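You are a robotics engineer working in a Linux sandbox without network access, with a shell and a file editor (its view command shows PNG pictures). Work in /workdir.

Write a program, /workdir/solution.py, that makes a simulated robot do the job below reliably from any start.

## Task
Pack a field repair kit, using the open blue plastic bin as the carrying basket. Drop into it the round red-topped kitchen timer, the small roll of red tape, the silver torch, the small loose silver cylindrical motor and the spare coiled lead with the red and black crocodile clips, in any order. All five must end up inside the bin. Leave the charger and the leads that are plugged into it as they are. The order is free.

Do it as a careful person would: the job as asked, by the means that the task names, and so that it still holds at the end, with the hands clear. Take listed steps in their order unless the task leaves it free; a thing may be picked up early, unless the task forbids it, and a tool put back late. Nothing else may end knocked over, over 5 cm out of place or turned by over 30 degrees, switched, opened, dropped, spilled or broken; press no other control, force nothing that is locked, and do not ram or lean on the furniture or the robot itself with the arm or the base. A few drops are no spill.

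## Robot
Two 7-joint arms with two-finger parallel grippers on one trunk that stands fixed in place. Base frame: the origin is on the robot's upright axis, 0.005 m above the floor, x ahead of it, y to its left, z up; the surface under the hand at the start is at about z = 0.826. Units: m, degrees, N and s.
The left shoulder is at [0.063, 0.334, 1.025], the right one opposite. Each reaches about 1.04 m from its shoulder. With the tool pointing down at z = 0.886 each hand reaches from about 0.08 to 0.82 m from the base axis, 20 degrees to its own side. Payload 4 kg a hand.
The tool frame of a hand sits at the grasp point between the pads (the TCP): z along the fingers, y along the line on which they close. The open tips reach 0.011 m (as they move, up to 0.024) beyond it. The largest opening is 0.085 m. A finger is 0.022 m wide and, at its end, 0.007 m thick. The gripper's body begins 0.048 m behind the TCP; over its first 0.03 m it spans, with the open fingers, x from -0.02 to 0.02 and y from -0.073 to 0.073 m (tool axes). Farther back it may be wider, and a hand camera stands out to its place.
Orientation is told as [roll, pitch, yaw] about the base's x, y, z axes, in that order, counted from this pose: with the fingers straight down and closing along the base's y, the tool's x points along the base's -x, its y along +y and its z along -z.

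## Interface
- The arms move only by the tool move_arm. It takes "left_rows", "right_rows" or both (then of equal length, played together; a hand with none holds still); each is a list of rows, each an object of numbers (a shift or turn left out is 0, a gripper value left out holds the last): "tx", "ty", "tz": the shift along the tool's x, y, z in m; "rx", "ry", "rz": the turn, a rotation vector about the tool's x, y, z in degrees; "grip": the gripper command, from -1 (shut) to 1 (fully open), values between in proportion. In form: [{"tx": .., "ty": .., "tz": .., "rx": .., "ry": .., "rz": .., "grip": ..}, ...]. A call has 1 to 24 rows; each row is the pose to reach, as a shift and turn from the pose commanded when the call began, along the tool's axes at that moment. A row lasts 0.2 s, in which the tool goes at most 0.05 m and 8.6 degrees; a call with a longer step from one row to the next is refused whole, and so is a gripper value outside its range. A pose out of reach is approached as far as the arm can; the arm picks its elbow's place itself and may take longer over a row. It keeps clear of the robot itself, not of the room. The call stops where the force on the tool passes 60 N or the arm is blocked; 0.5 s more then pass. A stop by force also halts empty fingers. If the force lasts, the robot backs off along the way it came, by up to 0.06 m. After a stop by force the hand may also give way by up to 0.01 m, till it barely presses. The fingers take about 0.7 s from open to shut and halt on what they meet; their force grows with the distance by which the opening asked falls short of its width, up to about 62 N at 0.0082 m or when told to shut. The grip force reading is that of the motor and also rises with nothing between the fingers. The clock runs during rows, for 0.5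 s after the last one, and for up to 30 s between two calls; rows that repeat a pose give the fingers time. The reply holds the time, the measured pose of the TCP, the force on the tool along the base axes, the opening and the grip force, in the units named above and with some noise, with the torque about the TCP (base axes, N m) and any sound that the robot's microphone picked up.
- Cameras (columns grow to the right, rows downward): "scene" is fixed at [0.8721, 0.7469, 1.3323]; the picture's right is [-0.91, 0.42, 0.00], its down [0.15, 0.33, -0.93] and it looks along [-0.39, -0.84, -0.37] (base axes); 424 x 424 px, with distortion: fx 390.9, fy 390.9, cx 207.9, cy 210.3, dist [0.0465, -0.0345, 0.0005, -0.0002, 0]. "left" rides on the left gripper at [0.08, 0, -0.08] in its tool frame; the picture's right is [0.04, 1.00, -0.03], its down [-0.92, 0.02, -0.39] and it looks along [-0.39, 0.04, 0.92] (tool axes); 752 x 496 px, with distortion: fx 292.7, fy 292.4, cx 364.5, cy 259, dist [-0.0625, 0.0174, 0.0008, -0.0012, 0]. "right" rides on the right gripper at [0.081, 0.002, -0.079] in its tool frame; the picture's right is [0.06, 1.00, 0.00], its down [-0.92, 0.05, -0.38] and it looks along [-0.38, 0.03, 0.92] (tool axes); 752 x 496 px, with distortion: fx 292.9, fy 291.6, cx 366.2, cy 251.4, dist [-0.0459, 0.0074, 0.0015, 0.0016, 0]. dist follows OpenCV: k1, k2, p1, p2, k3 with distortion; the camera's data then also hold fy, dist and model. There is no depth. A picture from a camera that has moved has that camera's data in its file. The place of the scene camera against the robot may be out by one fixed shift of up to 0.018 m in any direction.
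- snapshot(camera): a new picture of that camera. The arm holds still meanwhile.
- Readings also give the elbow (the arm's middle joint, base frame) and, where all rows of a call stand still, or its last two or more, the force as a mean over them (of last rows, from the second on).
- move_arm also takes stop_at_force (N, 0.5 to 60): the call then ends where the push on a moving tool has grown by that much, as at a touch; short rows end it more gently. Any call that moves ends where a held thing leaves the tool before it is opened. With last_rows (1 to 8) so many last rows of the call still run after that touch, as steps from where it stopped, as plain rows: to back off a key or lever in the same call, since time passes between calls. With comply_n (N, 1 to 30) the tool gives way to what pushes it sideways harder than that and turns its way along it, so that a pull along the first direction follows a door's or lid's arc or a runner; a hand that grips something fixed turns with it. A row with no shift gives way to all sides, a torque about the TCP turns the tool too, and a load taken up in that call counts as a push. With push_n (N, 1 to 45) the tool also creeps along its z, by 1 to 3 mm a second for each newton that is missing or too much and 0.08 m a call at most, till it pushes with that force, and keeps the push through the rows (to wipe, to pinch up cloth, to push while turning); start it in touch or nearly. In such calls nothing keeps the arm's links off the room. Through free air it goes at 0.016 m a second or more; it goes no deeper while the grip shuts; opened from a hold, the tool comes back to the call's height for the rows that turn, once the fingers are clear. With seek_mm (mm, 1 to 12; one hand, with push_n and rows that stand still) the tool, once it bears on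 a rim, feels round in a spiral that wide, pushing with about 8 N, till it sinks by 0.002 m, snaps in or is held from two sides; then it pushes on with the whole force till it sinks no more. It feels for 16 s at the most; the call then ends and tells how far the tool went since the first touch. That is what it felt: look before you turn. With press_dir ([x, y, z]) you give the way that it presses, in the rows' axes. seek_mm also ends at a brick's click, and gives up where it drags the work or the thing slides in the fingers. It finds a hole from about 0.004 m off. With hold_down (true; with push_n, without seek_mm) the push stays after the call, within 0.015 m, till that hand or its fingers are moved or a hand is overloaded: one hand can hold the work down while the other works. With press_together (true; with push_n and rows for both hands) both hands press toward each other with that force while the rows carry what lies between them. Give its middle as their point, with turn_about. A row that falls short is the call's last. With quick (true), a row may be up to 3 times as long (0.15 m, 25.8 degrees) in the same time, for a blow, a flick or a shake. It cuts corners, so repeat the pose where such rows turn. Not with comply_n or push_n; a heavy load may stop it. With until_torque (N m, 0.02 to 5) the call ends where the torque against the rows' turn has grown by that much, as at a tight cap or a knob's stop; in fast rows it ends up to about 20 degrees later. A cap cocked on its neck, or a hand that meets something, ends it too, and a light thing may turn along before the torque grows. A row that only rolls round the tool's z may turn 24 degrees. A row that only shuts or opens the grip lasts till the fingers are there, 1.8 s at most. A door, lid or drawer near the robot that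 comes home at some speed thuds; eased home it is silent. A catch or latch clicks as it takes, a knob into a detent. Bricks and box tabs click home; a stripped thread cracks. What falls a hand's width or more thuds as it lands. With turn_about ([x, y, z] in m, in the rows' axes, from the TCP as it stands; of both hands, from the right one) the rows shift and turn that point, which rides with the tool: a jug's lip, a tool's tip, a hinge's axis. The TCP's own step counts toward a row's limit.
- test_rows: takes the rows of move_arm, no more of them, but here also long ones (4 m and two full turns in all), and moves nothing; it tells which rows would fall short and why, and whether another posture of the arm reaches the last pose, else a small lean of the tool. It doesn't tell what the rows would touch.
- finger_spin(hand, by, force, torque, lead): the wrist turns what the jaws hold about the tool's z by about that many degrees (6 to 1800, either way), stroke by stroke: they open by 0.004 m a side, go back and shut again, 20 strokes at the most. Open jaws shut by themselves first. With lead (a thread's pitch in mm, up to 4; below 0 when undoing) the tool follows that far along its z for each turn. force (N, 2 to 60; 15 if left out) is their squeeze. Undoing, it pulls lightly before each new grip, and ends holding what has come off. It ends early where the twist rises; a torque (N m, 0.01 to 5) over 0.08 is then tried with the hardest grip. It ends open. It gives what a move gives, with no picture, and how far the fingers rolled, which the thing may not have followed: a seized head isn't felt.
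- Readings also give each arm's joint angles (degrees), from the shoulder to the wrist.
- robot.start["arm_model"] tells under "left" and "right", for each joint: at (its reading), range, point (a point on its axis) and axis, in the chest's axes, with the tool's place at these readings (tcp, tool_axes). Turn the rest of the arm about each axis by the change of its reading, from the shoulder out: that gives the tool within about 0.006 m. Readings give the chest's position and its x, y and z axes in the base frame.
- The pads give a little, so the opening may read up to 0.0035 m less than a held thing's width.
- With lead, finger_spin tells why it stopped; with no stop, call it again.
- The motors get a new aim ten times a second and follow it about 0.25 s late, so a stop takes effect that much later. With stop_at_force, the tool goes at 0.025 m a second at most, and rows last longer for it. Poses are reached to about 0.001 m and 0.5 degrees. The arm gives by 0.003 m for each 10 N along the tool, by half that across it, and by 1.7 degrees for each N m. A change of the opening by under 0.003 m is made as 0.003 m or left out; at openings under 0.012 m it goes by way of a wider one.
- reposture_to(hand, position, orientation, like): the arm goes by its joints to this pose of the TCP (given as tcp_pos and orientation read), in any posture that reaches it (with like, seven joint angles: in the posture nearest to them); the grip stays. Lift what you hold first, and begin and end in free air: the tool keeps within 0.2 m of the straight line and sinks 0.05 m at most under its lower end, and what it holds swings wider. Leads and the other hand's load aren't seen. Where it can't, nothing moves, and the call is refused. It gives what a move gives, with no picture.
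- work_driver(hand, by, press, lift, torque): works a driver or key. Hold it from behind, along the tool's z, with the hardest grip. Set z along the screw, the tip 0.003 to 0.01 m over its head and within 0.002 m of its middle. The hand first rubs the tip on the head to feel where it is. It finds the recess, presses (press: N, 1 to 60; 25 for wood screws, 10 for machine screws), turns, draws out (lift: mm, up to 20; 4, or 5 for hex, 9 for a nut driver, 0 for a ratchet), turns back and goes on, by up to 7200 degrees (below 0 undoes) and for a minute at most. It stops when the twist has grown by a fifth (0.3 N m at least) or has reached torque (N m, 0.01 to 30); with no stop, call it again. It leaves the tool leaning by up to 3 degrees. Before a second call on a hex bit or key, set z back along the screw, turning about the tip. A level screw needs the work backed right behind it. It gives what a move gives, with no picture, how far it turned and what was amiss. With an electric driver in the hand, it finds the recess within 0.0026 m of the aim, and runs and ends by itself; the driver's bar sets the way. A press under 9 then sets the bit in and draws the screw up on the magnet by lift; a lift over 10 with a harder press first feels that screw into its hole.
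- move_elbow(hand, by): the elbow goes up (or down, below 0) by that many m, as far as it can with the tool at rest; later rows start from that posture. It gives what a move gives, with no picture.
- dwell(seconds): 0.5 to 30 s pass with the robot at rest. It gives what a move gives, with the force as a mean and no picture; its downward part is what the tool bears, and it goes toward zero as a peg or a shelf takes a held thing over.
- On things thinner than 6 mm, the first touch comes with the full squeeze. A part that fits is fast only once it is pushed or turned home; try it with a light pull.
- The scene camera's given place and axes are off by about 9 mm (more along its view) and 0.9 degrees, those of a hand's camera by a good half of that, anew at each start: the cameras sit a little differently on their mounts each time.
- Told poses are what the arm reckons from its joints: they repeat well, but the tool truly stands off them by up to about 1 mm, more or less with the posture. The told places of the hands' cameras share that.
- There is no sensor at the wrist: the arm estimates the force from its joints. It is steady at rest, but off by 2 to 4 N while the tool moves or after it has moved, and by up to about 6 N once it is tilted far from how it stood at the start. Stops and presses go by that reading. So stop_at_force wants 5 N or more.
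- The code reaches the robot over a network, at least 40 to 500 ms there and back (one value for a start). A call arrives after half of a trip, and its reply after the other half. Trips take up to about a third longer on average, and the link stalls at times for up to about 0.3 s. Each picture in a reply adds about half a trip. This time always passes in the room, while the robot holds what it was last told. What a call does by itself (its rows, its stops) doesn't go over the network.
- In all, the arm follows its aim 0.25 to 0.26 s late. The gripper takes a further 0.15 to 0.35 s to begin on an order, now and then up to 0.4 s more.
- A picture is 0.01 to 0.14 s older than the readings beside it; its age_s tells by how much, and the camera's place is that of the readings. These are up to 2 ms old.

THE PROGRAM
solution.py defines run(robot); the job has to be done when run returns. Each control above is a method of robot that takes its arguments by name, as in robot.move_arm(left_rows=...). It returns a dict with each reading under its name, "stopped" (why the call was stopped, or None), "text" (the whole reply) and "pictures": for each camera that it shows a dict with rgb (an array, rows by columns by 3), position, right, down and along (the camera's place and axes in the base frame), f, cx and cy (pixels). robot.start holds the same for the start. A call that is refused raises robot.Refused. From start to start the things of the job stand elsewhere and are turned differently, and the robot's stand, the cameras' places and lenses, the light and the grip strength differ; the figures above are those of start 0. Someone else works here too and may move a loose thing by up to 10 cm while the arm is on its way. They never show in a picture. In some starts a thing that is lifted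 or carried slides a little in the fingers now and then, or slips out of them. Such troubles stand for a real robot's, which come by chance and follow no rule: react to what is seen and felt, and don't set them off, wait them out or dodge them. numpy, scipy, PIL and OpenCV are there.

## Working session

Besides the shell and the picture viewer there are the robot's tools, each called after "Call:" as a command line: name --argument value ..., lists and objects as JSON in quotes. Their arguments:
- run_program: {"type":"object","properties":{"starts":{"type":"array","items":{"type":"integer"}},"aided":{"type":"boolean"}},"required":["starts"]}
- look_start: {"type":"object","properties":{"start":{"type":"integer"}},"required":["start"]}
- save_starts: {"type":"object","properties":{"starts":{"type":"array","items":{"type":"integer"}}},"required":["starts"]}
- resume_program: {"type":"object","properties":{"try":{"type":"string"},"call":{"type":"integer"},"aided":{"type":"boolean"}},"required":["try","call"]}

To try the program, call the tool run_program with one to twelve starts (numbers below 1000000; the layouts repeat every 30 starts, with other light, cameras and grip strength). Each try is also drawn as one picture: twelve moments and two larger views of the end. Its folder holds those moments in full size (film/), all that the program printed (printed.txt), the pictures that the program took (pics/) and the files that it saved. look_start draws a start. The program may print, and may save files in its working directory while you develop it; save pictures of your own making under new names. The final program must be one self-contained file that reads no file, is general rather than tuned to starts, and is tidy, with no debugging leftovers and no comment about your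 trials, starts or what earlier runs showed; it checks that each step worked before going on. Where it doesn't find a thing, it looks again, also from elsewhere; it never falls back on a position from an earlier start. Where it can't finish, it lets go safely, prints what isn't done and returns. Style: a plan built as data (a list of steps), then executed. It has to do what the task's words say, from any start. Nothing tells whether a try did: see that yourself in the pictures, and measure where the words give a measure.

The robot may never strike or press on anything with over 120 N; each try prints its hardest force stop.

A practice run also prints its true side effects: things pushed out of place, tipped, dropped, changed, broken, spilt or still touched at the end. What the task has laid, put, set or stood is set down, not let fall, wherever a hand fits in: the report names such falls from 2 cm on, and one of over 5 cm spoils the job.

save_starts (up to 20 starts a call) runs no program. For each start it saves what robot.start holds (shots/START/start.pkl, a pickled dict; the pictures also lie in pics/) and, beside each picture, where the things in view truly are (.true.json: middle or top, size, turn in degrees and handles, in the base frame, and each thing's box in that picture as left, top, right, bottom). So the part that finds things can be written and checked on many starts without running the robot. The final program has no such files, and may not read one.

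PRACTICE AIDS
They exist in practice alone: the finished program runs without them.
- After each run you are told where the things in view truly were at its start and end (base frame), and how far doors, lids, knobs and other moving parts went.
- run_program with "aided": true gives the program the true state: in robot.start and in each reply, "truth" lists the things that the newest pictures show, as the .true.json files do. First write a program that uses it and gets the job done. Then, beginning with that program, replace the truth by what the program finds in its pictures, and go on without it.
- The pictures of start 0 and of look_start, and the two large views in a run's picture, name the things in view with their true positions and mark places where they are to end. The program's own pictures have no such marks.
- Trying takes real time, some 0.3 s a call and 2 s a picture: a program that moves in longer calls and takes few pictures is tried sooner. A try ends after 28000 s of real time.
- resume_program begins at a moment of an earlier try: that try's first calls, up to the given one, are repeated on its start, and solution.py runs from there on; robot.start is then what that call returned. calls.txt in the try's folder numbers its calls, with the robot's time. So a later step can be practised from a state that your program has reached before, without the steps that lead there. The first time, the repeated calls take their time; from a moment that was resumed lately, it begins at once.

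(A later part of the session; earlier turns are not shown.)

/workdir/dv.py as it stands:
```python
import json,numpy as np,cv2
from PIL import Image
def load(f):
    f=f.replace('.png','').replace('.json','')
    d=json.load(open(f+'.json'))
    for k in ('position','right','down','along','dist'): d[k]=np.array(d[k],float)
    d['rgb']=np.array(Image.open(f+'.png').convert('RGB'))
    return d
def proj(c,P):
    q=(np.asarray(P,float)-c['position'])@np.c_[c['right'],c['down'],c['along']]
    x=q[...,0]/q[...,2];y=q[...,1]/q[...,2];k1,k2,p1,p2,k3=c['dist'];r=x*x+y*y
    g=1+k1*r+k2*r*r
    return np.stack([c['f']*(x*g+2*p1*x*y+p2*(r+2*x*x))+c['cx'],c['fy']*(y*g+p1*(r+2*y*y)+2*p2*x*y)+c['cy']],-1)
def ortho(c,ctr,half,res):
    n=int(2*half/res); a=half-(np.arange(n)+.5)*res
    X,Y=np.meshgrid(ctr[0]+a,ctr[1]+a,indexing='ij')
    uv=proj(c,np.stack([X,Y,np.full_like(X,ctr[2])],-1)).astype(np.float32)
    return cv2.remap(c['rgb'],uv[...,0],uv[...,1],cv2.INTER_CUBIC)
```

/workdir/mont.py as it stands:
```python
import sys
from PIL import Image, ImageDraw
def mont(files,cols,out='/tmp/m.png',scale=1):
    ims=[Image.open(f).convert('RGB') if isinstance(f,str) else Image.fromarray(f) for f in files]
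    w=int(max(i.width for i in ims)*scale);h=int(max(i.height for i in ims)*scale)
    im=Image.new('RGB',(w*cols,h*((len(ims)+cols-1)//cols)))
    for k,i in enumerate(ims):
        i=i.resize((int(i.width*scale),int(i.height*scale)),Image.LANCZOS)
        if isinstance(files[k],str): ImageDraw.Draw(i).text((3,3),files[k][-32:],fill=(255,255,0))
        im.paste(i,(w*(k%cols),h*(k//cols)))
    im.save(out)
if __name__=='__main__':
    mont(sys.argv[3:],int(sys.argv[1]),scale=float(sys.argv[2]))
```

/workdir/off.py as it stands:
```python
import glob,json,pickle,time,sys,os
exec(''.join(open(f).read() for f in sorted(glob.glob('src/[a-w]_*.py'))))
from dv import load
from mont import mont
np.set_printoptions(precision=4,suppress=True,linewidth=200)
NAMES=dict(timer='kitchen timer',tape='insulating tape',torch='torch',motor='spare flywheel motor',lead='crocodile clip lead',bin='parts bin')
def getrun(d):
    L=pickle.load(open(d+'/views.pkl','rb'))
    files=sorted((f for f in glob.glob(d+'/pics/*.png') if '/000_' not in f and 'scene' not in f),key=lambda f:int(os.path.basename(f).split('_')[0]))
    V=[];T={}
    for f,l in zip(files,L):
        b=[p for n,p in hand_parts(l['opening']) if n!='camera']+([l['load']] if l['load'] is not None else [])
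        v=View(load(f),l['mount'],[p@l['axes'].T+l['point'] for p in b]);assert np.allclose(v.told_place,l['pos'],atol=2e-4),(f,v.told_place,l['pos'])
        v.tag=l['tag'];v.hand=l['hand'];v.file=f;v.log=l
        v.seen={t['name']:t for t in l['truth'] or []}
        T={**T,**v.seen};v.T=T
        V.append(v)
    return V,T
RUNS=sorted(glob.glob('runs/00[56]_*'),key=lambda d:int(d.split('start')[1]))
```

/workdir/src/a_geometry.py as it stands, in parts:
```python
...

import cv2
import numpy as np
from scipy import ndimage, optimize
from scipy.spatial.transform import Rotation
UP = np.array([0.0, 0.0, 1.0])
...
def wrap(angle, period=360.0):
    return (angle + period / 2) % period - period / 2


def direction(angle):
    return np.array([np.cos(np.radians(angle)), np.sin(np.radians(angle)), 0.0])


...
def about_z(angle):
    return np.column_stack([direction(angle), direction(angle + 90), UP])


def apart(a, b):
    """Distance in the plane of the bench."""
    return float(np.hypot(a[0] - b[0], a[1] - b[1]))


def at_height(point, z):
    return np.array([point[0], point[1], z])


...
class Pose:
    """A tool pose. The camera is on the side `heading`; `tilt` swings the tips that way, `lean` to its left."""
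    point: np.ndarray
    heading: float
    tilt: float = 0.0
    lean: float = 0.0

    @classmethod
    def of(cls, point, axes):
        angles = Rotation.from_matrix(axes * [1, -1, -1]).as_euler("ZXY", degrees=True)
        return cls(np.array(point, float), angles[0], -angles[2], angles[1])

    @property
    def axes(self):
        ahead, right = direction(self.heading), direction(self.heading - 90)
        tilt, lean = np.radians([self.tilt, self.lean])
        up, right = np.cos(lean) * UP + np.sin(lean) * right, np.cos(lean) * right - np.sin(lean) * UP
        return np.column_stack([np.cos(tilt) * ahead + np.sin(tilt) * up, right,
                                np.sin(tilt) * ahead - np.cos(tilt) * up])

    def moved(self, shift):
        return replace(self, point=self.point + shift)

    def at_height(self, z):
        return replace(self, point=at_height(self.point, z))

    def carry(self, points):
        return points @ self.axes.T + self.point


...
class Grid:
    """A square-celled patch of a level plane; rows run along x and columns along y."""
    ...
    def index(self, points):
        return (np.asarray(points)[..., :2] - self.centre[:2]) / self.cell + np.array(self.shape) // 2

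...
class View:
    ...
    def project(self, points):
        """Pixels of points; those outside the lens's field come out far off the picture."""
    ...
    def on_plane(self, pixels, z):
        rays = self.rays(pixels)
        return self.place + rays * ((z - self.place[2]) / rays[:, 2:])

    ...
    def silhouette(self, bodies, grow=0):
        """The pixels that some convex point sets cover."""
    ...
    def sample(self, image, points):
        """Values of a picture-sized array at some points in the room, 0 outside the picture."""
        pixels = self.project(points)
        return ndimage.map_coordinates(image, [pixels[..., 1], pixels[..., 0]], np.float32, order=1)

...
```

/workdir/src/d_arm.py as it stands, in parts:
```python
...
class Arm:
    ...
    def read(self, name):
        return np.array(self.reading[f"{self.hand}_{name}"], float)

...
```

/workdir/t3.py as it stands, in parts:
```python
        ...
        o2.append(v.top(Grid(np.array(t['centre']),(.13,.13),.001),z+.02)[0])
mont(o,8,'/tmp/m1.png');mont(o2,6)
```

View /tmp/m.png

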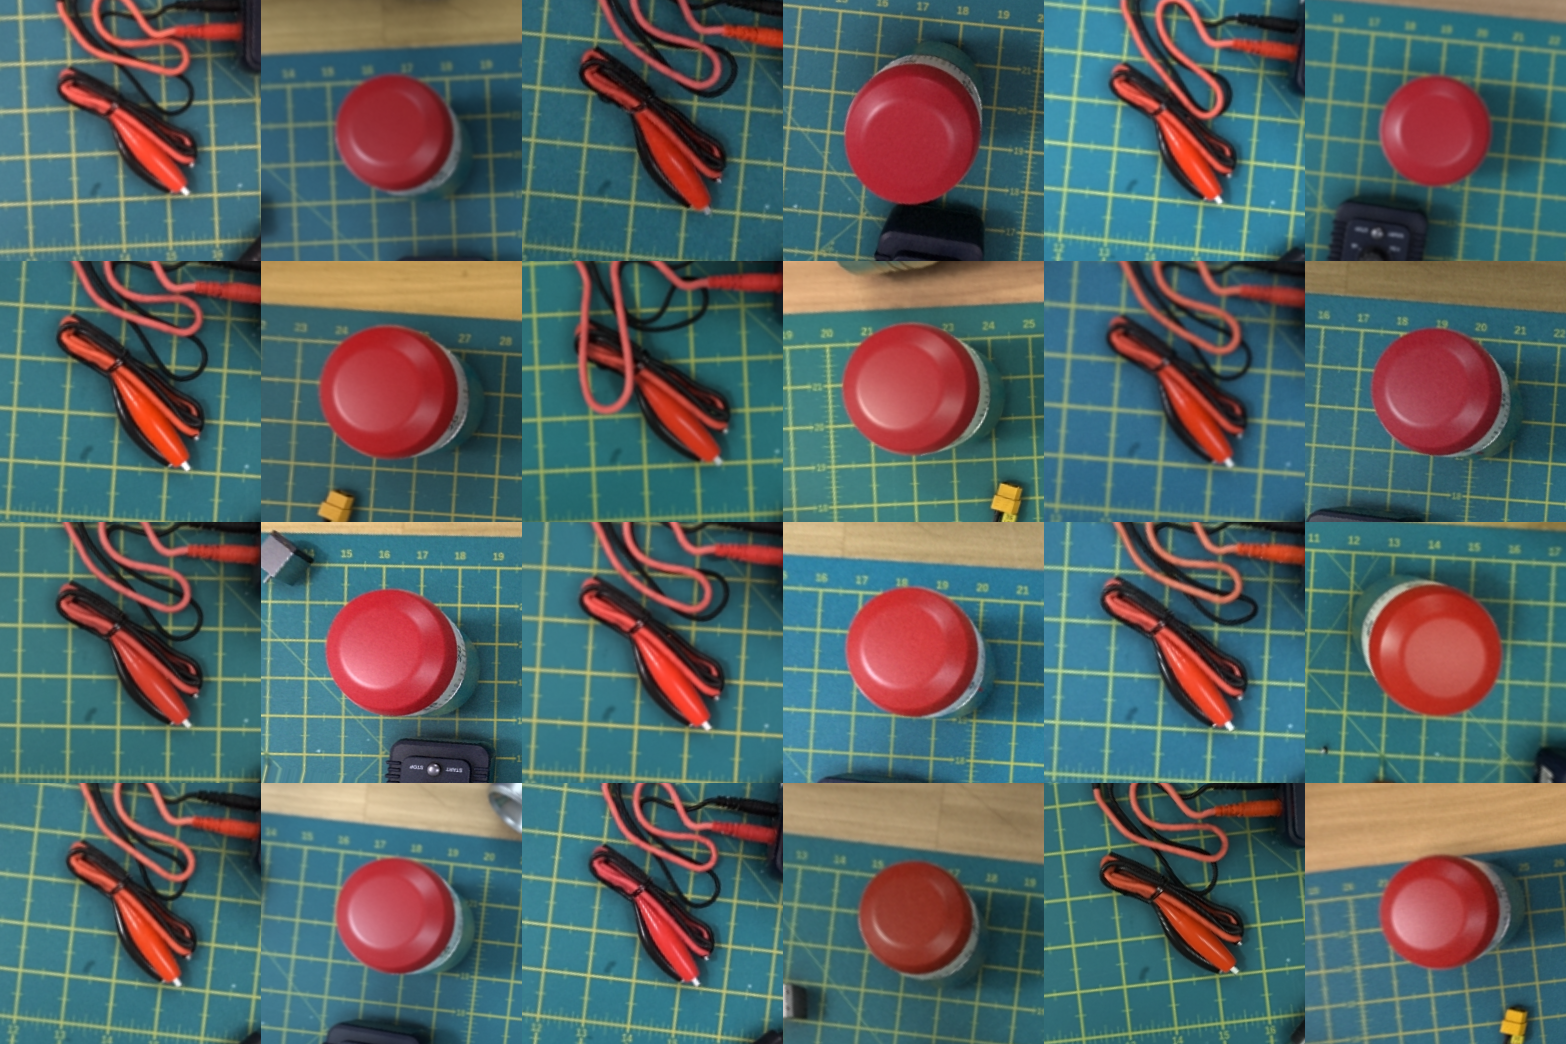

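```bash
cd /workdir && cat > t5.py <<'E'
exec(open('off.py').read())
acc={k:[] for k in('lead','torch','motor','tape','timer')}
ref=dict(lead=.08,torch=.178,motor=.036,tape=.061,timer=.064)
for d in RUNS:
    V,T=getrun(d);z=T['kitchen timer']['foot_top_z'][0]
    for k,off,h,res in(('lead',138.5,.011,.0001),('torch',0,.02,.0002),('motor',0,.015,.0001),('tape',0,.019,.0001)):
        t=T[NAMES[k]];s=t['size'][0]/ref[k]
        for v in [v for v in V if v.tag==NAMES[k]][:1]:
            X,Y=np.meshgrid((np.arange(1000)-500)*res*s,-(np.arange(500)-250)*res*s)
            P=np.dstack([X,Y,0*X])@about_z(t['yaw']+off).T+at_height(t['centre'],z+h)
            acc[k].append(cv2.remap(v.rgb,v.project(P).astype(np.float32),None,cv2.INTER_CUBIC))
    for v in [v for v in V if v.tag==NAMES['motor']][::2]:
        m=ndimage.binary_erosion(v.silhouette(v.hand_outline),iterations=8)
        c=v.rgb[m].mean(0)
        p=np.array(T[NAMES['motor']]['centre'])+.007*UP
        q=np.array([v.sample(cv2.blur(v.rgb[...,k],(5,5)),np.array([p]))[0] for k in range(3)])
        print(np.round(np.log(c/c[1])[::2],2),np.round(np.log(q/q[1])[::2]-np.log(c/c[1])[::2],2),int(c[1]),end=' ')
    print()
o=[]
for k in ('lead','torch','motor','tape'):
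    im=np.clip(np.median(acc[k],0)*1.2,0,255).astype(np.uint8)
    for a in range(0,1000,50):
        for j in range(0,500,50): cv2.circle(im,(a,j),5 if (a,j)==(500,250) else 3 if a%100==0 and j%100==50 else 1,(255,255,255),-1)
    o.append(im)
mont(o,2,scale=.8)
E
python3 t5.py
```

```text
[-0.05  0.05] [0.05 0.04] 57 [ 0.14 -0.11] [-0.03  0.13] 64 
[0.05 0.04] [0.03 0.02] 50 [0.01 0.02] [-0.01  0.03] 32 
[-0.04 -0.06] [0.03 0.11] 55 [ 0.05 -0.08] [-0.08  0.14] 71 
[ 0.16 -0.2 ] [-0.08  0.23] 52 [ 0.04 -0.1 ] [-0.04  0.15] 50 
[ 0.05 -0.05] [-0.05  0.  ] 69 [ 0.06 -0.04] [-0.11  0.04] 53 
[-0.15 -0.06] [0.12 0.1 ] 69 [ 0.01 -0.08] [-0.04  0.18] 61 
[0.03 0.07] [0.02 0.  ] 59 [-0.05 -0.08] [0.04 0.08] 56 
[ 0.02 -0.05] [-0.03  0.13] 66 [0.04 0.11] [ 0.04 -0.08] 52 
[-0.01 -0.2 ] [-0.02  0.17] 65 [ 0.01 -0.23] [-0.08  0.3 ] 86 
[-0.1   0.08] [ 0.01 -0.  ] 66 [ 0.05 -0.08] [-0.07  0.09] 69 
[-0.02 -0.03] [0.02 0.02] 50 [0.05 0.11] [-0.   -0.04] 51 
[0.12 0.01] [-0.06  0.06] 50 [-0.15 -0.05] [0.07 0.  ] 43 
```

View /tmp/m.png

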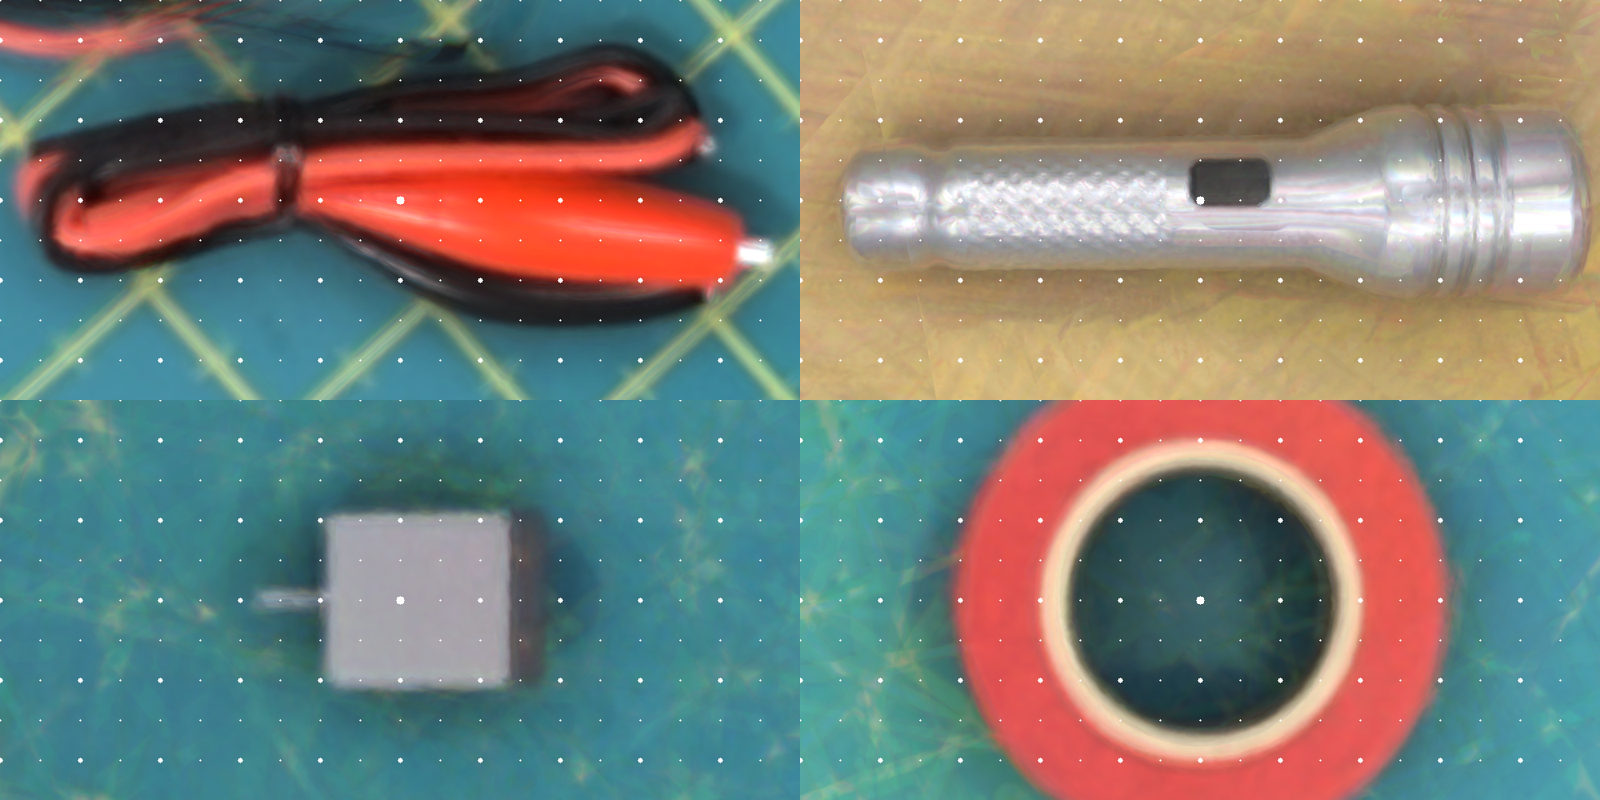

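```bash
cd /workdir && cat > src/b_vision.py <<'E'
# ---------------------------------------------------------------- colours

def ramp(value, zero, one):
    return np.clip((value - zero) / (one - zero), 0, 1)


def tints(rgb):
    """Red and blue against green, as logarithms, and the brightness."""
    r, g, b = np.moveaxis(cv2.GaussianBlur(rgb.astype(np.float32), (0, 0), 0.7) + 4, -1, 0)
    return np.log(r / g), np.log(b / g), np.maximum(np.maximum(r, g), b)


def is_mat(rgb):
    red, blue, _ = tints(rgb)
    return (red < -0.27) & (blue > -0.25) & (blue < 0.36)


def colour_maps(view):
    """For each colour that matters, how well each pixel fits it (0 to 255)."""
    red, blue, light = tints(view.rgb)
    warmth = red - blue
    maps = {"red": ramp(red - 0.85 * np.abs(blue), 0.14, 0.3),
            "blue": ramp(blue, 0.3, 0.42) * ramp(red, 0.1, -0.05),
            "mat": ramp(red, -0.18, -0.32) * ramp(blue, 0.42, 0.32)}
    wooden = (warmth > 0.2) & (red > 0) & (maps["red"] == 0) & view.clear
    wood_warmth = np.clip(np.median(warmth[wooden]), 0.25, 0.55) if wooden.mean() > 0.04 else 0.42
    light = light / np.median(np.r_[0.75 * light[wooden], light[(maps["mat"] == 1) & view.clear], 120])
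    warm = ramp(warmth, 0.35 * wood_warmth, 0.7 * wood_warmth)
    grey = (1 - warm) * ramp(red, -0.28, -0.16) * ramp(blue, 0.32, 0.2) * ramp(red + blue, -0.32, -0.2)
    maps["dark"] = ramp(light, 0.6, 0.42) * ramp(red, -0.65, -0.4) * (1 - maps["red"])
    maps["wood"] = warm * (1 - maps["red"]) * ramp(red, -0.1, -0.03) * ramp(light, 0.25, 0.4)
    maps["grey"] = grey * (1 - maps["red"]) * ramp(light, 0.5, 0.7)
    maps["shiny"] = maps["grey"] * ramp(light, 0.6, 1.0)
    maps["cord"] = maps["red"] + maps["dark"]
    maps = {name: np.round(255 * value).astype(np.uint8) for name, value in maps.items()}
    printed = (255 * ramp(red + blue, -0.12, -0.22) * ramp(red, 0.16, 0.08)).astype(np.uint8)
    closed = cv2.morphologyEx(maps["mat"], cv2.MORPH_CLOSE, disc(7))
    maps["mat"] = np.maximum(maps["mat"], np.minimum(closed, printed))
    return maps


def disc(radius):
    return cv2.getStructuringElement(cv2.MORPH_ELLIPSE, (2 * int(round(radius)) + 1,) * 2)


def mosaic(views, grid, z, scene):
    """The views' colour maps merged on a level plane, each cell mostly from straight above it."""
    points = grid.points(z).astype(np.float32)
    total, maps = np.zeros(grid.shape, np.float32), {}
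    for view in views:
        pixels = view.project(points).astype(np.float32)
        clear = view.clear & ~view.silhouette([scene.bin.outline()] if scene.bin else [], grow=2)
        weight = cv2.remap(clear.astype(np.float32), pixels, None, cv2.INTER_NEAREST)
        weight *= ((view.place[2] - z) / np.linalg.norm(points - view.place, axis=-1)) ** 16
        total += weight
        for name, values in view.colours.items():
            maps[name] = maps.get(name, 0) + weight * cv2.remap(values, pixels, None, cv2.INTER_LINEAR)
    maps = {name: values / (255 * total + 1e-20) for name, values in maps.items()}
    maps["seen"] = (total > 0).astype(np.float32)
    off_mat = np.ones(grid.shape, np.float32)
    if scene.mat_corners is not None:
        cv2.fillConvexPoly(off_mat, np.round(grid.index(scene.mat_corners)[:, ::-1]).astype(np.int32), 0)
    maps["bench"] = np.minimum(maps["mat"] + maps["wood"] * off_mat, 1)
    return maps


def largest_patch(mask):
    labels, count = ndimage.label(mask)
    return labels == 1 + np.bincount(labels.ravel())[1:].argmax() if count else mask


def find_mat(views, scene):
    """The corners of a rectangle just inside the cutting mat."""
    grid = Grid(*BENCH, 0.004)
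    mat = (mosaic(views, grid, scene.z, scene)["mat"] > 0.7).astype(np.uint8)
    cells = np.argwhere(largest_patch(cv2.morphologyEx(mat, cv2.MORPH_OPEN, disc(3)) > 0))
    centre, size, angle = cv2.minAreaRect(grid.place(*cells.T).astype(np.float32))
    return cv2.boxPoints((centre, (size[0] - 0.03, size[1] - 0.03), angle))


# ---------------------------------------------------------------- the things

@dataclass
class Shape:
    """How a thing of nominal size looks from above, and how it is gripped.

    Its own x runs along it. `marks` holds (colour, weight, points): the weighted mean colours
    at these points add up to 1 where the thing fits perfectly.
    """
    outline: np.ndarray
    marks: list
    height: float
    level: float                # height of the outline that is seen from above
    grips: list                 # (x, y, width, turns of the hand from the thing's x, cost)
    round: bool = False
    least_fit: float = 0.6


def mm(*numbers):
    return np.reshape(numbers, (-1, 2)) / 1000


def circle(radius):
    return np.array([direction(angle)[:2] for angle in range(0, 360, 10)]) * radius / 1000


def oblong(x0, x1, half_width):
    return mm(x0, -half_width, x1, -half_width, x1, half_width, x0, half_width)


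def band(polygon, nearest, farthest, step=1.0):
    """Points between two distances (mm) from a polygon's edge; inside counts below 0."""
    contour = (polygon * 1000).astype(np.float32)
    radius = np.linalg.norm(contour, axis=1).max() + max(farthest, 0)
    ticks = np.arange(-radius, radius, step)
    points = np.stack(np.meshgrid(ticks, ticks), -1).reshape(-1, 2) @ about_z(31)[:2, :2]
    depth = np.array([-cv2.pointPolygonTest(contour, point, True) for point in points.tolist()])
    return points[(depth >= nearest) & (depth <= farthest)] / 1000


def timer_shapes():
    top = circle(31.5)
    marks = [("red", 0.5, band(top, -99, -14, 3)), ("red", 0.5, band(top, -6, 0)), ("red", -0.6, band(top, 0, 7))]
    return [Shape(top, marks, 0.063, 0.05, [(0, 0, 0.064, range(0, 360, 15), 0)], round=True, least_fit=0.75)]


def tape_shapes():
    roll = circle(30.5)
    marks = [("red", 1.0, band(roll, -9, 0)), ("red", -0.8, band(roll, 0, 7)), ("red", -0.8, band(roll, -99, -12, 3))]
    return [Shape(roll, marks, 0.019, 0.017, [(0, 0, 0.061, range(0, 360, 15), 0)], round=True, least_fit=0.7)]


def torch_shapes():
    side = mm(-89, 15, 22, 15, 48, 23.5, 89, 23.5)
    body = np.vstack([side, side[::-1] * [1, -1]])
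    gleam = body * [1, 0.85]
    marks = [("shiny", 0.3, band(gleam, -99, 0, 2)), ("grey", 0.4, band(gleam, -7, 0, 1.5)),
             ("shiny", -0.6, band(gleam, 0, 7, 1.5)), ("bench", 0.2, band(body, 3, 14, 3)),
             ("dark", 0.1, band(oblong(-2, 17, 6), -99, 0))]
    return [Shape(body, marks, 0.047, 0.025, [(x, 0, 0.031, (0, 180), cost)
                                              for x, cost in ((0.004, 0), (-0.012, 1), (-0.028, 3))], least_fit=0.55)]


def motor_shapes():
    can, body = oblong(-13.5, 9.5, 11), oblong(-13.5, 13.5, 11)
    marks = [("grey", 0.6, band(can, -99, 0, 0.7)), ("grey", -0.5, band(can, 0, 4, 0.7)),
             ("bench", 0.3, band(body, 4, 10)), ("grey", 0.1, band(oblong(-21, -14.5, 1), -99, 0, 0.5)),
             ("bench", -0.1, band(oblong(10, 13, 10), -99, 0, 0.7))]
    return [Shape(oblong(-22.5, 13.5, 11), marks, 0.016, 0.016,
                  [(0, 0, 0.022, (0, 180), 0), (-0.0045, 0, 0.036, (90, 270), 6)], least_fit=0.7)]


def lead_shapes():
    hank = mm(-48, 2, -46, 7, -30, 11, -14, 13, 15, 17, 28, 19.5, 35, 17, 38, 8, 42, -2, 42, -10, 36, -14,
              20, -15.5, 8, -14, -2, -9, -13, -3, -22, -5, -36, -9, -43, -8, -46, -4)
    clip = mm(-12, 0, -12, 6, 36, 7.5, 34, 3, 42, -2, 42, -10, 20, -10.5, 5, -7.5)
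    marks = [("cord", 0.6, band(hank, -99, 0, 1.2)), ("cord", -0.5, band(hank, 0, 6, 1.2)),
             ("red", 0.25, band(clip, -99, 0)), ("dark", 0.15, band(hank, -4, 0))]
    grips = [(0.028, 0.002, 0.035, (0, 180), 0.6), (0.02, 0.002, 0.035, (0, 180), 0),
             (0.012, 0.0015, 0.034, (0, 180), 0), (-0.03, 0.001, 0.021, (10, 190), 4)]
    return [Shape(hank, marks, 0.017, 0.011, grips)]


SHAPES = {"timer": timer_shapes(), "tape": tape_shapes(), "torch": torch_shapes(),
          "motor": motor_shapes(), "lead": lead_shapes()}
BENCH = (np.array([0.6, 0.0]), (0.47, 0.75))        # middle and half size of what the arms can work on


@dataclass
class Thing:
    """A shape where it was found on the bench."""
    shape: Shape
    centre: np.ndarray
    angle: float
    scale: float
    fit: float

    def place(self, points):
        return self.centre[:2] + self.scale * np.asarray(points) @ about_z(self.angle)[:2, :2].T

    @property
    def height(self):
        return self.scale * self.shape.height

    def body(self):
        """Points round the thing's foot and top."""
        corners = self.place(self.shape.outline)
        edge = np.vstack([np.linspace(a, b, int(np.linalg.norm(b - a) / 0.008) + 1, endpoint=False)
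                          for a, b in zip(corners, np.roll(corners, 1, axis=0))])
        return np.vstack([np.column_stack([edge, np.full(len(edge), self.centre[2] + z)]) for z in (0, self.height)])


def rough_fits(shape, maps, grid, count):
    """The best few places and angles of a shape in a mosaic."""
    best, best_angle = np.full(grid.shape, -9.0, np.float32), np.zeros(grid.shape)
    radius = int(1.1 * max(np.linalg.norm(points, axis=1).max() for _, _, points in shape.marks) / grid.cell) + 2
    for angle, scale in ([(0, 0.9), (0, 1.0), (0, 1.1)] if shape.round else [(a, 0.96) for a in range(0, 360, 12)]):
        kernels = {}
        for colour, weight, points in shape.marks:
            cells = np.round(scale * points @ about_z(angle)[:2, :2].T / grid.cell).astype(int) + radius
            kernel = kernels.setdefault(colour, np.zeros((2 * radius + 1,) * 2, np.float32))
            np.add.at(kernel, tuple(cells.T), weight / len(points))
        fit = sum(cv2.filter2D(maps[colour], -1, kernel, borderType=cv2.BORDER_CONSTANT)
                  for colour, kernel in kernels.items())
        best_angle[fit > best] = angle
        best = np.maximum(best, fit)
    peaks = np.argwhere((best == ndimage.maximum_filter(best, radius)) & (best > 0.25))
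    peaks = sorted(map(tuple, peaks), key=lambda peak: -best[peak])[:count]
    return [(grid.place(*peak), best_angle[peak]) for peak in peaks]


def fine_fit(shape, views, scene, centre, angle):
    grid = Grid(centre, (np.abs(shape.outline).max() * 1.2 + 0.03,) * 2, 0.0007)
    maps = mosaic(views, grid, scene.z + shape.level, scene)

    def thing_at(x, fit=0.0):
        return Thing(shape, at_height(centre + x[:2] / 1000, scene.z), angle + x[2],
                     float(np.clip(1 + x[3] / 100, 0.8, 1.22)), fit)

    def misfit(x):
        thing = thing_at(x)
        return -sum(weight * ndimage.map_coordinates(maps[colour], grid.index(thing.place(points)).T, order=1).mean()
                    for colour, weight, points in shape.marks)

    def descend(start):
        return optimize.minimize(misfit, start, method="Nelder-Mead", options={
            "initial_simplex": start + np.vstack([np.zeros(4), np.diag([3.0, 3, 6, 5])]), "xatol": 0.1, "fatol": 1e-3})

    turns = (0,) if shape.round else (0, 90, 180, 270)
    result = min((descend(np.array([0, 0, turn, -3.0])) for turn in turns), key=lambda r: r.fun)
    result = descend(result.x)
    return thing_at(result.x, -result.fun)


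def sightings(kind, views, scene, around=None, radius=0.15, count=3):
    """What looks like a thing of this kind, best first: on the whole bench, or round a point."""
    grid = Grid(*BENCH, 0.002) if around is None else Grid(around, (radius, radius), 0.002)
    found = []
    for shape in SHAPES[kind]:
        maps = mosaic(views, grid, scene.z + shape.level, scene)
        found += [fine_fit(shape, views, scene, *start) for start in rough_fits(shape, maps, grid, count)]
    return sorted(found, key=lambda thing: thing.shape.least_fit - thing.fit)


# ---------------------------------------------------------------- the bin

@dataclass
class Bin:
    """The bin by its rim; its own x runs along it, from the middle of its foot."""
    centre: np.ndarray
    angle: float
    length: float
    width: float
    height: float

    def to_base(self, points):
        return np.asarray(points) @ about_z(self.angle).T + self.centre

    def to_local(self, points):
        return (np.asarray(points) - self.centre) @ about_z(self.angle)

    @property
    def rim_z(self):
        return self.centre[2] + self.height

    def rim(self, outward=0.0):
        """Points along the two long sides of the rim and along its two ends."""
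        x, y = self.length / 2, self.width / 2
        run = np.linspace(-0.92, 0.92, 24)
        sides = [(run * x, sign * (y + outward)) for sign in (1, -1)]
        sides += [(sign * (x + outward), run * y) for sign in (1, -1)]
        return self.to_base([np.column_stack(np.broadcast_arrays(*side, self.height)) for side in sides])

    def outline(self):
        rim = self.rim().reshape(-1, 3)
        corners = self.to_base([[a * self.length / 2, b * self.width / 2, self.height]
                                for a in (1, -1) for b in (1, -1)])
        return np.vstack([rim, corners, self.centre + (corners - self.centre) * [0.95, 0.93, 0]])


def rough_bin(views, scene):
    """The bin as the largest patch that is blue from all sides, a rim's height over the bench."""
    height, grid = 0.115, Grid(*BENCH, 0.004)
    points, blue, seen = grid.points(scene.z + height), 0.0, 0.0
    for view in views:
        mask = cv2.morphologyEx((view.colours["blue"] > 127).astype(np.uint8), cv2.MORPH_OPEN, disc(2))
        for contour in cv2.findContours(mask, cv2.RETR_EXTERNAL, cv2.CHAIN_APPROX_SIMPLE)[0]:
            cv2.fillConvexPoly(mask, cv2.convexHull(contour), 1)
        blue += view.sample(mask & view.clear, points)
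        seen += view.sample(view.clear, points)
    cells = np.argwhere(largest_patch(blue > 0.7 * seen + 0.1))
    if len(cells) * grid.cell ** 2 < 0.015:
        return None
    centre, (length, width), angle = cv2.minAreaRect(grid.place(*cells.T).astype(np.float32))
    if length < width:
        length, width, angle = width, length, angle + 90
    return Bin(at_height(centre, scene.z), angle, length, width, height)


def rim_pixels(box, view, search):
    """Where the blue ends near each side of the expected rim, if that side is seen from within."""
    offsets = np.arange(-search - 0.004, search + 0.004, 0.0005)
    lines = np.stack([box.rim(offset) for offset in offsets], axis=2)
    tint = tints(view.rgb)[1]
    blue, clear = view.sample(np.clip(tint, 0.05, 0.5), lines), view.sample(view.clear, lines) > 0.99
    fall = -ndimage.gaussian_filter1d(blue, 2, axis=2, order=1)
    fall[~ndimage.minimum_filter1d(clear, 13, axis=2)] = 0
    fall[(np.roll(blue, 7, axis=2) < 0.36) | (np.roll(blue, -7, axis=2) > 0.36)] = 0
    fall[..., :8] = fall[..., -8:] = 0
    x, y, _ = box.to_local(view.place)
    within = np.array([y, -y, x, -x]) < np.array([box.width, box.width, box.length, box.length]) / 2 + 0.005
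    return [(side, view.project(lines[side, k, fall[side, k].argmax()]))
            for side, k in np.argwhere(fall.max(axis=2) > 0.012) if within[side]]


def fit_bin(box, views, sized):
    """The bin fitted to its rim in the views, or None; if `sized`, only its place is fitted."""
    def changed(x):
        return Bin(box.centre + [x[0], x[1], 0], box.angle + 500 * x[2],
                   box.length + x[3], box.width + x[4], box.height + x[5])

    def errors(x):
        trial, gaps = changed(x), []
        for view, sides, pixels in edges:
            px, py, _ = trial.to_local(view.on_plane(pixels, trial.rim_z)).T
            gaps.append(np.where(sides < 2, np.abs(py) - trial.width / 2, np.abs(px) - trial.length / 2))
        return np.concatenate(gaps + [x * ([0.01] * 3 + [100 if sized else 0.05] * 3)]) / 0.001

    for search in (0.035, 0.012, 0.005):
        edges = [(view, *map(np.array, zip(*found))) for view in views if (found := rim_pixels(box, view, search))]
        if not edges:
            return None
        fit = optimize.least_squares(errors, np.zeros(6), loss="soft_l1", x_scale=0.001)
        box = changed(fit.x)
    support = np.bincount(np.concatenate([sides for _, sides, _ in edges])[np.abs(fit.fun[:-6]) < 2], minlength=4)
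    plausible = 0.17 < box.length < 0.3 and 0.11 < box.width < 0.2 and 0.08 < box.height < 0.17
    ends_seen = support[2:].sum() >= 8 and (sized or support[2:].min() >= 2)
    return box if plausible and support[:2].min() >= 8 and ends_seen else None


@dataclass
class Scene:
    """What is known of the bench: the mat's height and corners, the bin, and the things outside it."""
    z: float
    mat_corners: np.ndarray = None
    bin: Bin = None
    things: dict = field(default_factory=dict)


E
python3 - <<'E'
s=open('/workdir/src/a_geometry.py').read()
s=s.replace('''    @property
    def place(self):
        return self.told''','''    @cached_property
    def colours(self):
        return colour_maps(self)

    @property
    def place(self):
        return self.told''').replace("replace\n\nimport cv2","replace\nfrom functools import cached_property\n\nimport cv2")
open('/workdir/src/a_geometry.py','w').write(s)
E
cat >> off.py <<'E'
REF=dict(lead=.08,torch=.178,motor=.036,tape=.061,timer=.064)
OFF=dict(lead=138.5,torch=0,motor=0)
def err(k,th,t):
    c=np.array(t['centre'])
    if k=='motor': c=c+direction(t['yaw'])*.0045*t['size'][0]/REF[k]
    return '%4.1f/%3d/%+3d%%/%.2f'%(apart(th.centre,c)*1000,wrap(th.angle-t['yaw']-OFF[k]) if k in OFF else 0,100*(th.scale*REF[k]/t['size'][0]-1),th.fit)
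def berr(b,t):
    if b is None: return 'None'
    return 'd%.1f a%.1f L%+.1f W%+.1f H%+.1f'%(apart(b.centre,t['centre'])*1000,wrap(b.angle-t['yaw']-90,180),(b.length-t['size'][1])*1000,(b.width-t['size'][0])*1000,(b.rim_z-t['foot_top_z'][1])*1000)
E
cat > t6.py <<'E'
import time;t0=time.time()
exec(open('off.py').read())
print('import',time.time()-t0)
for d in RUNS:
    V,T=getrun(d);z=T['kitchen timer']['foot_top_z'][0]
    S=[v for v in V if v.tag=='survey'];t0=time.time()
    sc=Scene(z);sc.bin=rough_bin(S,sc)
    B=[v for v in V if v.tag=='parts bin']
    b2=rough_bin(B,sc)
    print(d[-7:],'rough',berr(sc.bin,S[-1].T['parts bin']),'| fit',berr(fit_bin(sc.bin,S,False),S[-1].T['parts bin']),'| close',berr(b2 and fit_bin(b2,B,False),B[-1].T['parts bin']))
    sc.bin=fit_bin(sc.bin,S,False) or sc.bin
    sc.mat_corners=find_mat(S,sc)
    for k in SHAPES:
        f=sightings(k,S,sc);t=T[NAMES[k]]
        s='   %5s '%k+err(k,f[0],t)+' 2nd %.2f'%max([0]+[g.fit for g in f if apart(g.centre,f[0].centre)>.03])
        for v in [v for v in V if v.tag==NAMES[k]][:2]:
            g=sightings(k,[v],sc,np.array(t['centre']),count=2)
            s+=' | '+(err(k,g[0],t) if g else '-')
        print(s)
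print(time.time()-t0)
E
python3 t6.py
```

```text
import 0.49457764625549316
_start1 rough d0.5 a0.3 L-3.3 W-3.8 H+3.0 | fit d0.5 a0.4 L-6.0 W-3.6 H+2.7 | close None
   timer  1.0/  0/ +2%/0.94 2nd 0.66 |  0.9/  0/ +1%/0.97 |  0.5/  0/ +1%/0.96
    tape  1.3/  0/ +5%/0.78 2nd 0.00 |  1.8/  0/ +2%/0.95 |  1.9/  0/ +3%/0.89
   torch  2.4/  0/ +0%/0.76 2nd 0.60 |  5.3/  0/ +2%/0.81
   motor  1.6/  0/+11%/0.78 2nd 0.71 |  1.1/  0/ +4%/0.87 |  1.1/  3/ +3%/0.87
    lead  1.4/  0/ +5%/0.75 2nd 0.64 |  0.7/  0/ +0%/0.82 |  4.2/  0/ +2%/0.80
_start3 rough d1.6 a-0.8 L-1.7 W+7.4 H-21.0 | fit d5.8 a0.1 L-12.8 W-2.1 H-0.1 | close d5.3 a0.1 L-11.1 W-0.8 H-1.0
   timer  1.5/  0/ +3%/0.92 2nd 0.65 |  0.5/  0/ +6%/0.98 |  4.5/  0/ +9%/0.94
    tape  0.9/  0/ +2%/0.86 2nd 0.00 |  1.2/  0/ +2%/0.96 |  1.1/  0/ +3%/0.92
   torch  5.2/  0/ +0%/0.76 2nd 0.54 |  4.0/  0/ +0%/0.77
   motor  0.9/  2/ +4%/0.79 2nd 0.74 |  1.2/  0/ +3%/0.88 |  0.8/  3/ +3%/0.85
    lead  2.3/  0/ +6%/0.79 2nd 0.63 |  1.0/  0/ +2%/0.87 |  2.1/  0/ +2%/0.86
_start4 rough d8.2 a-0.2 L+10.8 W-3.6 H+6.0 | fit d0.4 a-0.3 L-2.3 W-0.5 H-0.4 | close d7.2 a-0.3 L-13.2 W+1.1 H-1.7
   timer  1.3/  0/ +1%/0.94 2nd 0.64 |  0.3/  0/ +0%/0.97
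    tape  0.9/  0/ +3%/0.79 2nd 0.00 |  0.8/  0/ +1%/0.96
   torch  1.7/  0/ -1%/0.76 2nd 0.58 |  3.3/  0/ -1%/0.80
   motor  1.3/ -1/ +1%/0.79 2nd 0.73 |  0.6/ -2/ +1%/0.85 |  0.8/ -7/ +1%/0.84
    lead  1.1/  0/ +3%/0.74 2nd 0.68 |  1.9/  0/ +0%/0.80
_start5 rough d3.4 a1.3 L+6.4 W+10.1 H-10.0 | fit d10.6 a0.4 L-23.8 W-2.0 H-1.0 | close None
   timer  0.5/  0/ +3%/0.93 2nd 0.65 |  0.5/  0/ +5%/0.97 |  3.9/  0/ +7%/0.95
    tape  0.1/  0/ +5%/0.76 2nd 0.00 |  0.6/  0/ +3%/0.96 |  0.9/  0/ +4%/0.90
   torch  2.0/  0/ -1%/0.75 2nd 0.49 |  3.5/  0/ +0%/0.77 |  1.5/  0/ -2%/0.80
   motor  0.6/  2/ +3%/0.81 2nd 0.75 |  0.4/  0/ +4%/0.89 |  0.9/  1/ +5%/0.88
    lead  3.1/  0/ +6%/0.78 2nd 0.64 |  0.3/  0/ +0%/0.80 |  2.6/  0/ +0%/0.77
_start6 rough d2.8 a-0.3 L+11.2 W+6.7 H-14.0 | fit d11.4 a-0.3 L-18.0 W-1.2 H-1.2 | close None
   timer  1.2/  0/ +3%/0.94 2nd 0.75 |  1.2/  0/ +4%/0.97 |  4.2/  0/ +6%/0.96
    tape  0.4/  0/ +3%/0.91 2nd 0.00 |  0.8/  0/ +3%/0.97 |  1.1/  0/ +4%/0.91
   torch  1.3/  0/ +0%/0.74 2nd 0.44 |  3.8/  0/ +1%/0.77 | 10.2/  0/ +6%/0.76
   motor  0.8/ -1/ -1%/0.83 2nd 0.70 |  1.1/  0/ +0%/0.86 |  0.3/ -7/ -2%/0.78
    lead  2.2/  0/ +6%/0.75 2nd 0.66 |  0.2/  0/ +1%/0.82 |  1.7/  0/ +2%/0.81
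_start7 rough d0.7 a0.9 L+7.0 W+6.2 H-13.0 | fit d2.6 a0.1 L-11.2 W-0.7 H+0.8 | close None
   timer  0.6/  0/ +2%/0.95 2nd 0.68 |  0.5/  0/ +3%/0.97 |  2.0/  0/ +5%/0.96
    tape  1.4/  0/ +2%/0.90 2nd 0.00 |  1.4/  0/ +1%/0.96 |  1.5/  0/ +3%/0.90
   torch  0.8/  0/ +1%/0.73 2nd 0.51 |  2.2/  0/ +0%/0.80 |  1.4/  0/ +0%/0.79
   motor  2.5/  2/ +5%/0.78 2nd 0.74 |  1.8/  1/ -1%/0.86 |  1.8/ -4/ +3%/0.82
    lead  3.8/  1/ +5%/0.77 2nd 0.60 |  1.2/  0/ +0%/0.84 |  1.5/  1/ +1%/0.82
_start9 rough d7.5 a-0.3 L+17.2 W+3.5 H-7.0 | fit d0.9 a-0.4 L-2.3 W-0.9 H-0.5 | close None
   timer  0.1/  0/ +2%/0.94 2nd 0.69 |  0.3/  0/ +4%/0.98 |  2.7/  0/ +6%/0.95
    tape  0.4/  0/ +1%/0.91 2nd 0.00 |  0.4/  0/ +1%/0.96 |  0.8/  0/ +2%/0.92
   torch  0.6/  1/ -1%/0.78 2nd 0.60 |  9.6/  0/ -5%/0.75 |  8.2/  2/ -2%/0.73
   motor  0.5/  1/ +2%/0.81 2nd 0.69 |  0.7/  0/ +0%/0.92 |  0.4/  6/ +1%/0.86
    lead  1.3/  0/ +5%/0.79 2nd 0.63 |  1.0/  0/ +1%/0.84 |  3.7/  1/ +2%/0.81
start10 rough d3.6 a-0.4 L+1.5 W+7.5 H-17.0 | fit d5.1 a-0.6 L-10.4 W-0.8 H-0.7 | close None
   timer  0.6/  0/ +2%/0.93 2nd 0.71 |  0.7/  0/ +3%/0.98 |  3.1/  0/ +5%/0.96
    tape  0.9/  0/ +4%/0.82 2nd 0.00 |  0.9/  0/ +3%/0.96 |  1.1/  0/ +4%/0.90
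   torch  1.9/  0/ +0%/0.71 2nd 0.59 |  3.5/  0/ +0%/0.77 |  7.1/  0/ +4%/0.76
   motor  0.7/  0/ +6%/0.81 2nd 0.72 |  0.3/  0/ +1%/0.86 |  1.0/  0/ +2%/0.88
    lead  1.5/  1/ +4%/0.78 2nd 0.62 |  0.5/  0/ +0%/0.85 |  2.9/  1/ +2%/0.81
start11 rough d3.1 a0.7 L+10.1 W+10.8 H-13.0 | fit d13.7 a0.5 L-29.2 W-1.1 H-0.1 | close None
   timer  0.8/  0/ +1%/0.93 2nd 0.67 |  0.8/  0/ +3%/0.97 |  2.2/  0/ +5%/0.96
    tape  1.0/  0/ +3%/0.88 2nd 0.00 |  0.6/  0/ +2%/0.96 |  0.8/  0/ +3%/0.90
   torch  1.5/  2/ +0%/0.70 2nd 0.60 |  3.1/  1/ +1%/0.77 |  4.2/  0/ +2%/0.74
   motor  0.8/  0/ +0%/0.82 2nd 0.70 |  0.7/  0/ +0%/0.90 |  1.5/ -7/ +3%/0.82
    lead  2.0/  0/ +4%/0.79 2nd 0.64 |  0.4/  0/ +0%/0.87 |  2.9/  0/ +2%/0.84
start14 rough d0.8 a0.1 L+2.3 W+3.6 H-6.0 | fit d2.6 a0.1 L-8.0 W-2.4 H+1.8 | close None
   timer  0.4/  0/ +2%/0.95 2nd 0.68 |  0.5/  0/ +1%/0.97 |  0.3/  0/ +2%/0.96
    tape  0.3/  0/ +3%/0.89 2nd 0.00 |  0.5/  0/ +2%/0.96 |  0.3/  0/ +4%/0.90
   torch  2.2/  0/ +2%/0.70 2nd 0.60 |  2.9/  0/ +0%/0.78 |  2.7/ -1/ +0%/0.80
   motor  0.6/  2/ +7%/0.79 2nd 0.72 |  1.0/  0/ +0%/0.87 |  0.6/ -6/ +2%/0.81
    lead  3.0/  0/ +4%/0.76 2nd 0.59 |  0.3/  0/ +0%/0.83 |  2.8/  0/ +0%/0.81
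start18 rough d5.8 a-0.7 L+5.7 W-2.3 H+6.0 | fit d2.4 a-0.1 L-0.3 W+0.3 H+0.1 | close None
   timer  0.9/  0/ +3%/0.93 2nd 0.64 |  1.3/  0/ +0%/0.96 |  0.8/  0/ +1%/0.96
    tape  0.8/  0/ +2%/0.74 2nd 0.00 |  0.9/  0/ +1%/0.96 |  1.1/  0/ +2%/0.89
   torch  2.8/  0/ -3%/0.67 2nd 0.56 |  2.2/  0/ -2%/0.75 |  0.7/  0/ -5%/0.79
   motor  0.7/  0/ +2%/0.79 2nd 0.71 |  0.7/  0/ -1%/0.87 |  0.5/  5/ -2%/0.86
    lead  0.9/  0/ +4%/0.79 2nd 0.63 |  1.2/  0/ +0%/0.84 |  4.1/  1/ +2%/0.82
start19 rough d2.9 a1.0 L-4.0 W-1.5 H+5.0 | fit d1.8 a0.2 L-2.9 W+0.2 H-0.4 | close None
   timer  0.3/  0/ +4%/0.94 2nd 0.64 |  0.4/  0/ +1%/0.97 |  0.7/  0/ +3%/0.95
    tape  1.1/  0/ +1%/0.86 2nd 0.00 |  1.3/  0/ +0%/0.96 |  0.7/  0/ +2%/0.90
   torch  5.1/  1/ +2%/0.67 2nd 0.57
   motor  0.4/ -3/ +9%/0.77 2nd 0.70 |  0.9/  0/ +3%/0.87 |  1.2/ -4/ +7%/0.81
    lead  1.0/  1/ +6%/0.77 2nd 0.70 |  0.8/  0/ +1%/0.80 |  2.4/  1/ +1%/0.79
11.860865354537964
```

```bash
cd /workdir && cat > t7.py <<'E'
exec(open('off.py').read())
o=[];o2=[]
for d in RUNS[::3]+RUNS[-1:]:
    V,T=getrun(d);z=T['kitchen timer']['foot_top_z'][0]
    S=[v for v in V if v.tag=='survey']
    sc=Scene(z);sc.bin=rough_bin(S,sc);sc.mat_corners=find_mat(S,sc)
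    g=Grid(*BENCH,.002);m=mosaic(S,g,z+.015,sc)
    im=(m['red'][...,None]*[255,0,0]+m['grey'][...,None]*[255,255,255]+m['mat'][...,None]*[0,130,100]+m['wood'][...,None]*[170,130,40]+m['dark'][...,None]*[120,0,120]+m['blue'][...,None]*[0,0,255]).clip(0,255).astype(np.uint8)
    for k in ('motor','lead','torch','timer'):
        for f in sightings(k,S,sc,count=5):
            if f.fit>f.shape.least_fit-.1:
                p=np.round(g.index(f.place(f.shape.outline))[:,::-1]).astype(np.int32)
                cv2.polylines(im,[p],True,(255,255,0),1);cv2.putText(im,'%s%d'%(k[:2],f.fit*100),tuple(p.max(0).tolist()),0,.45,(255,255,0),1)
    if len(o)<4:o.append(im)
    o2+=[v.rgb for v in V if v.tag=='parts bin']
mont(o,2);mont(o2[:8],4,'/tmp/m1.png',.45)
E
python3 t7.py
```

```text
(no output)
```

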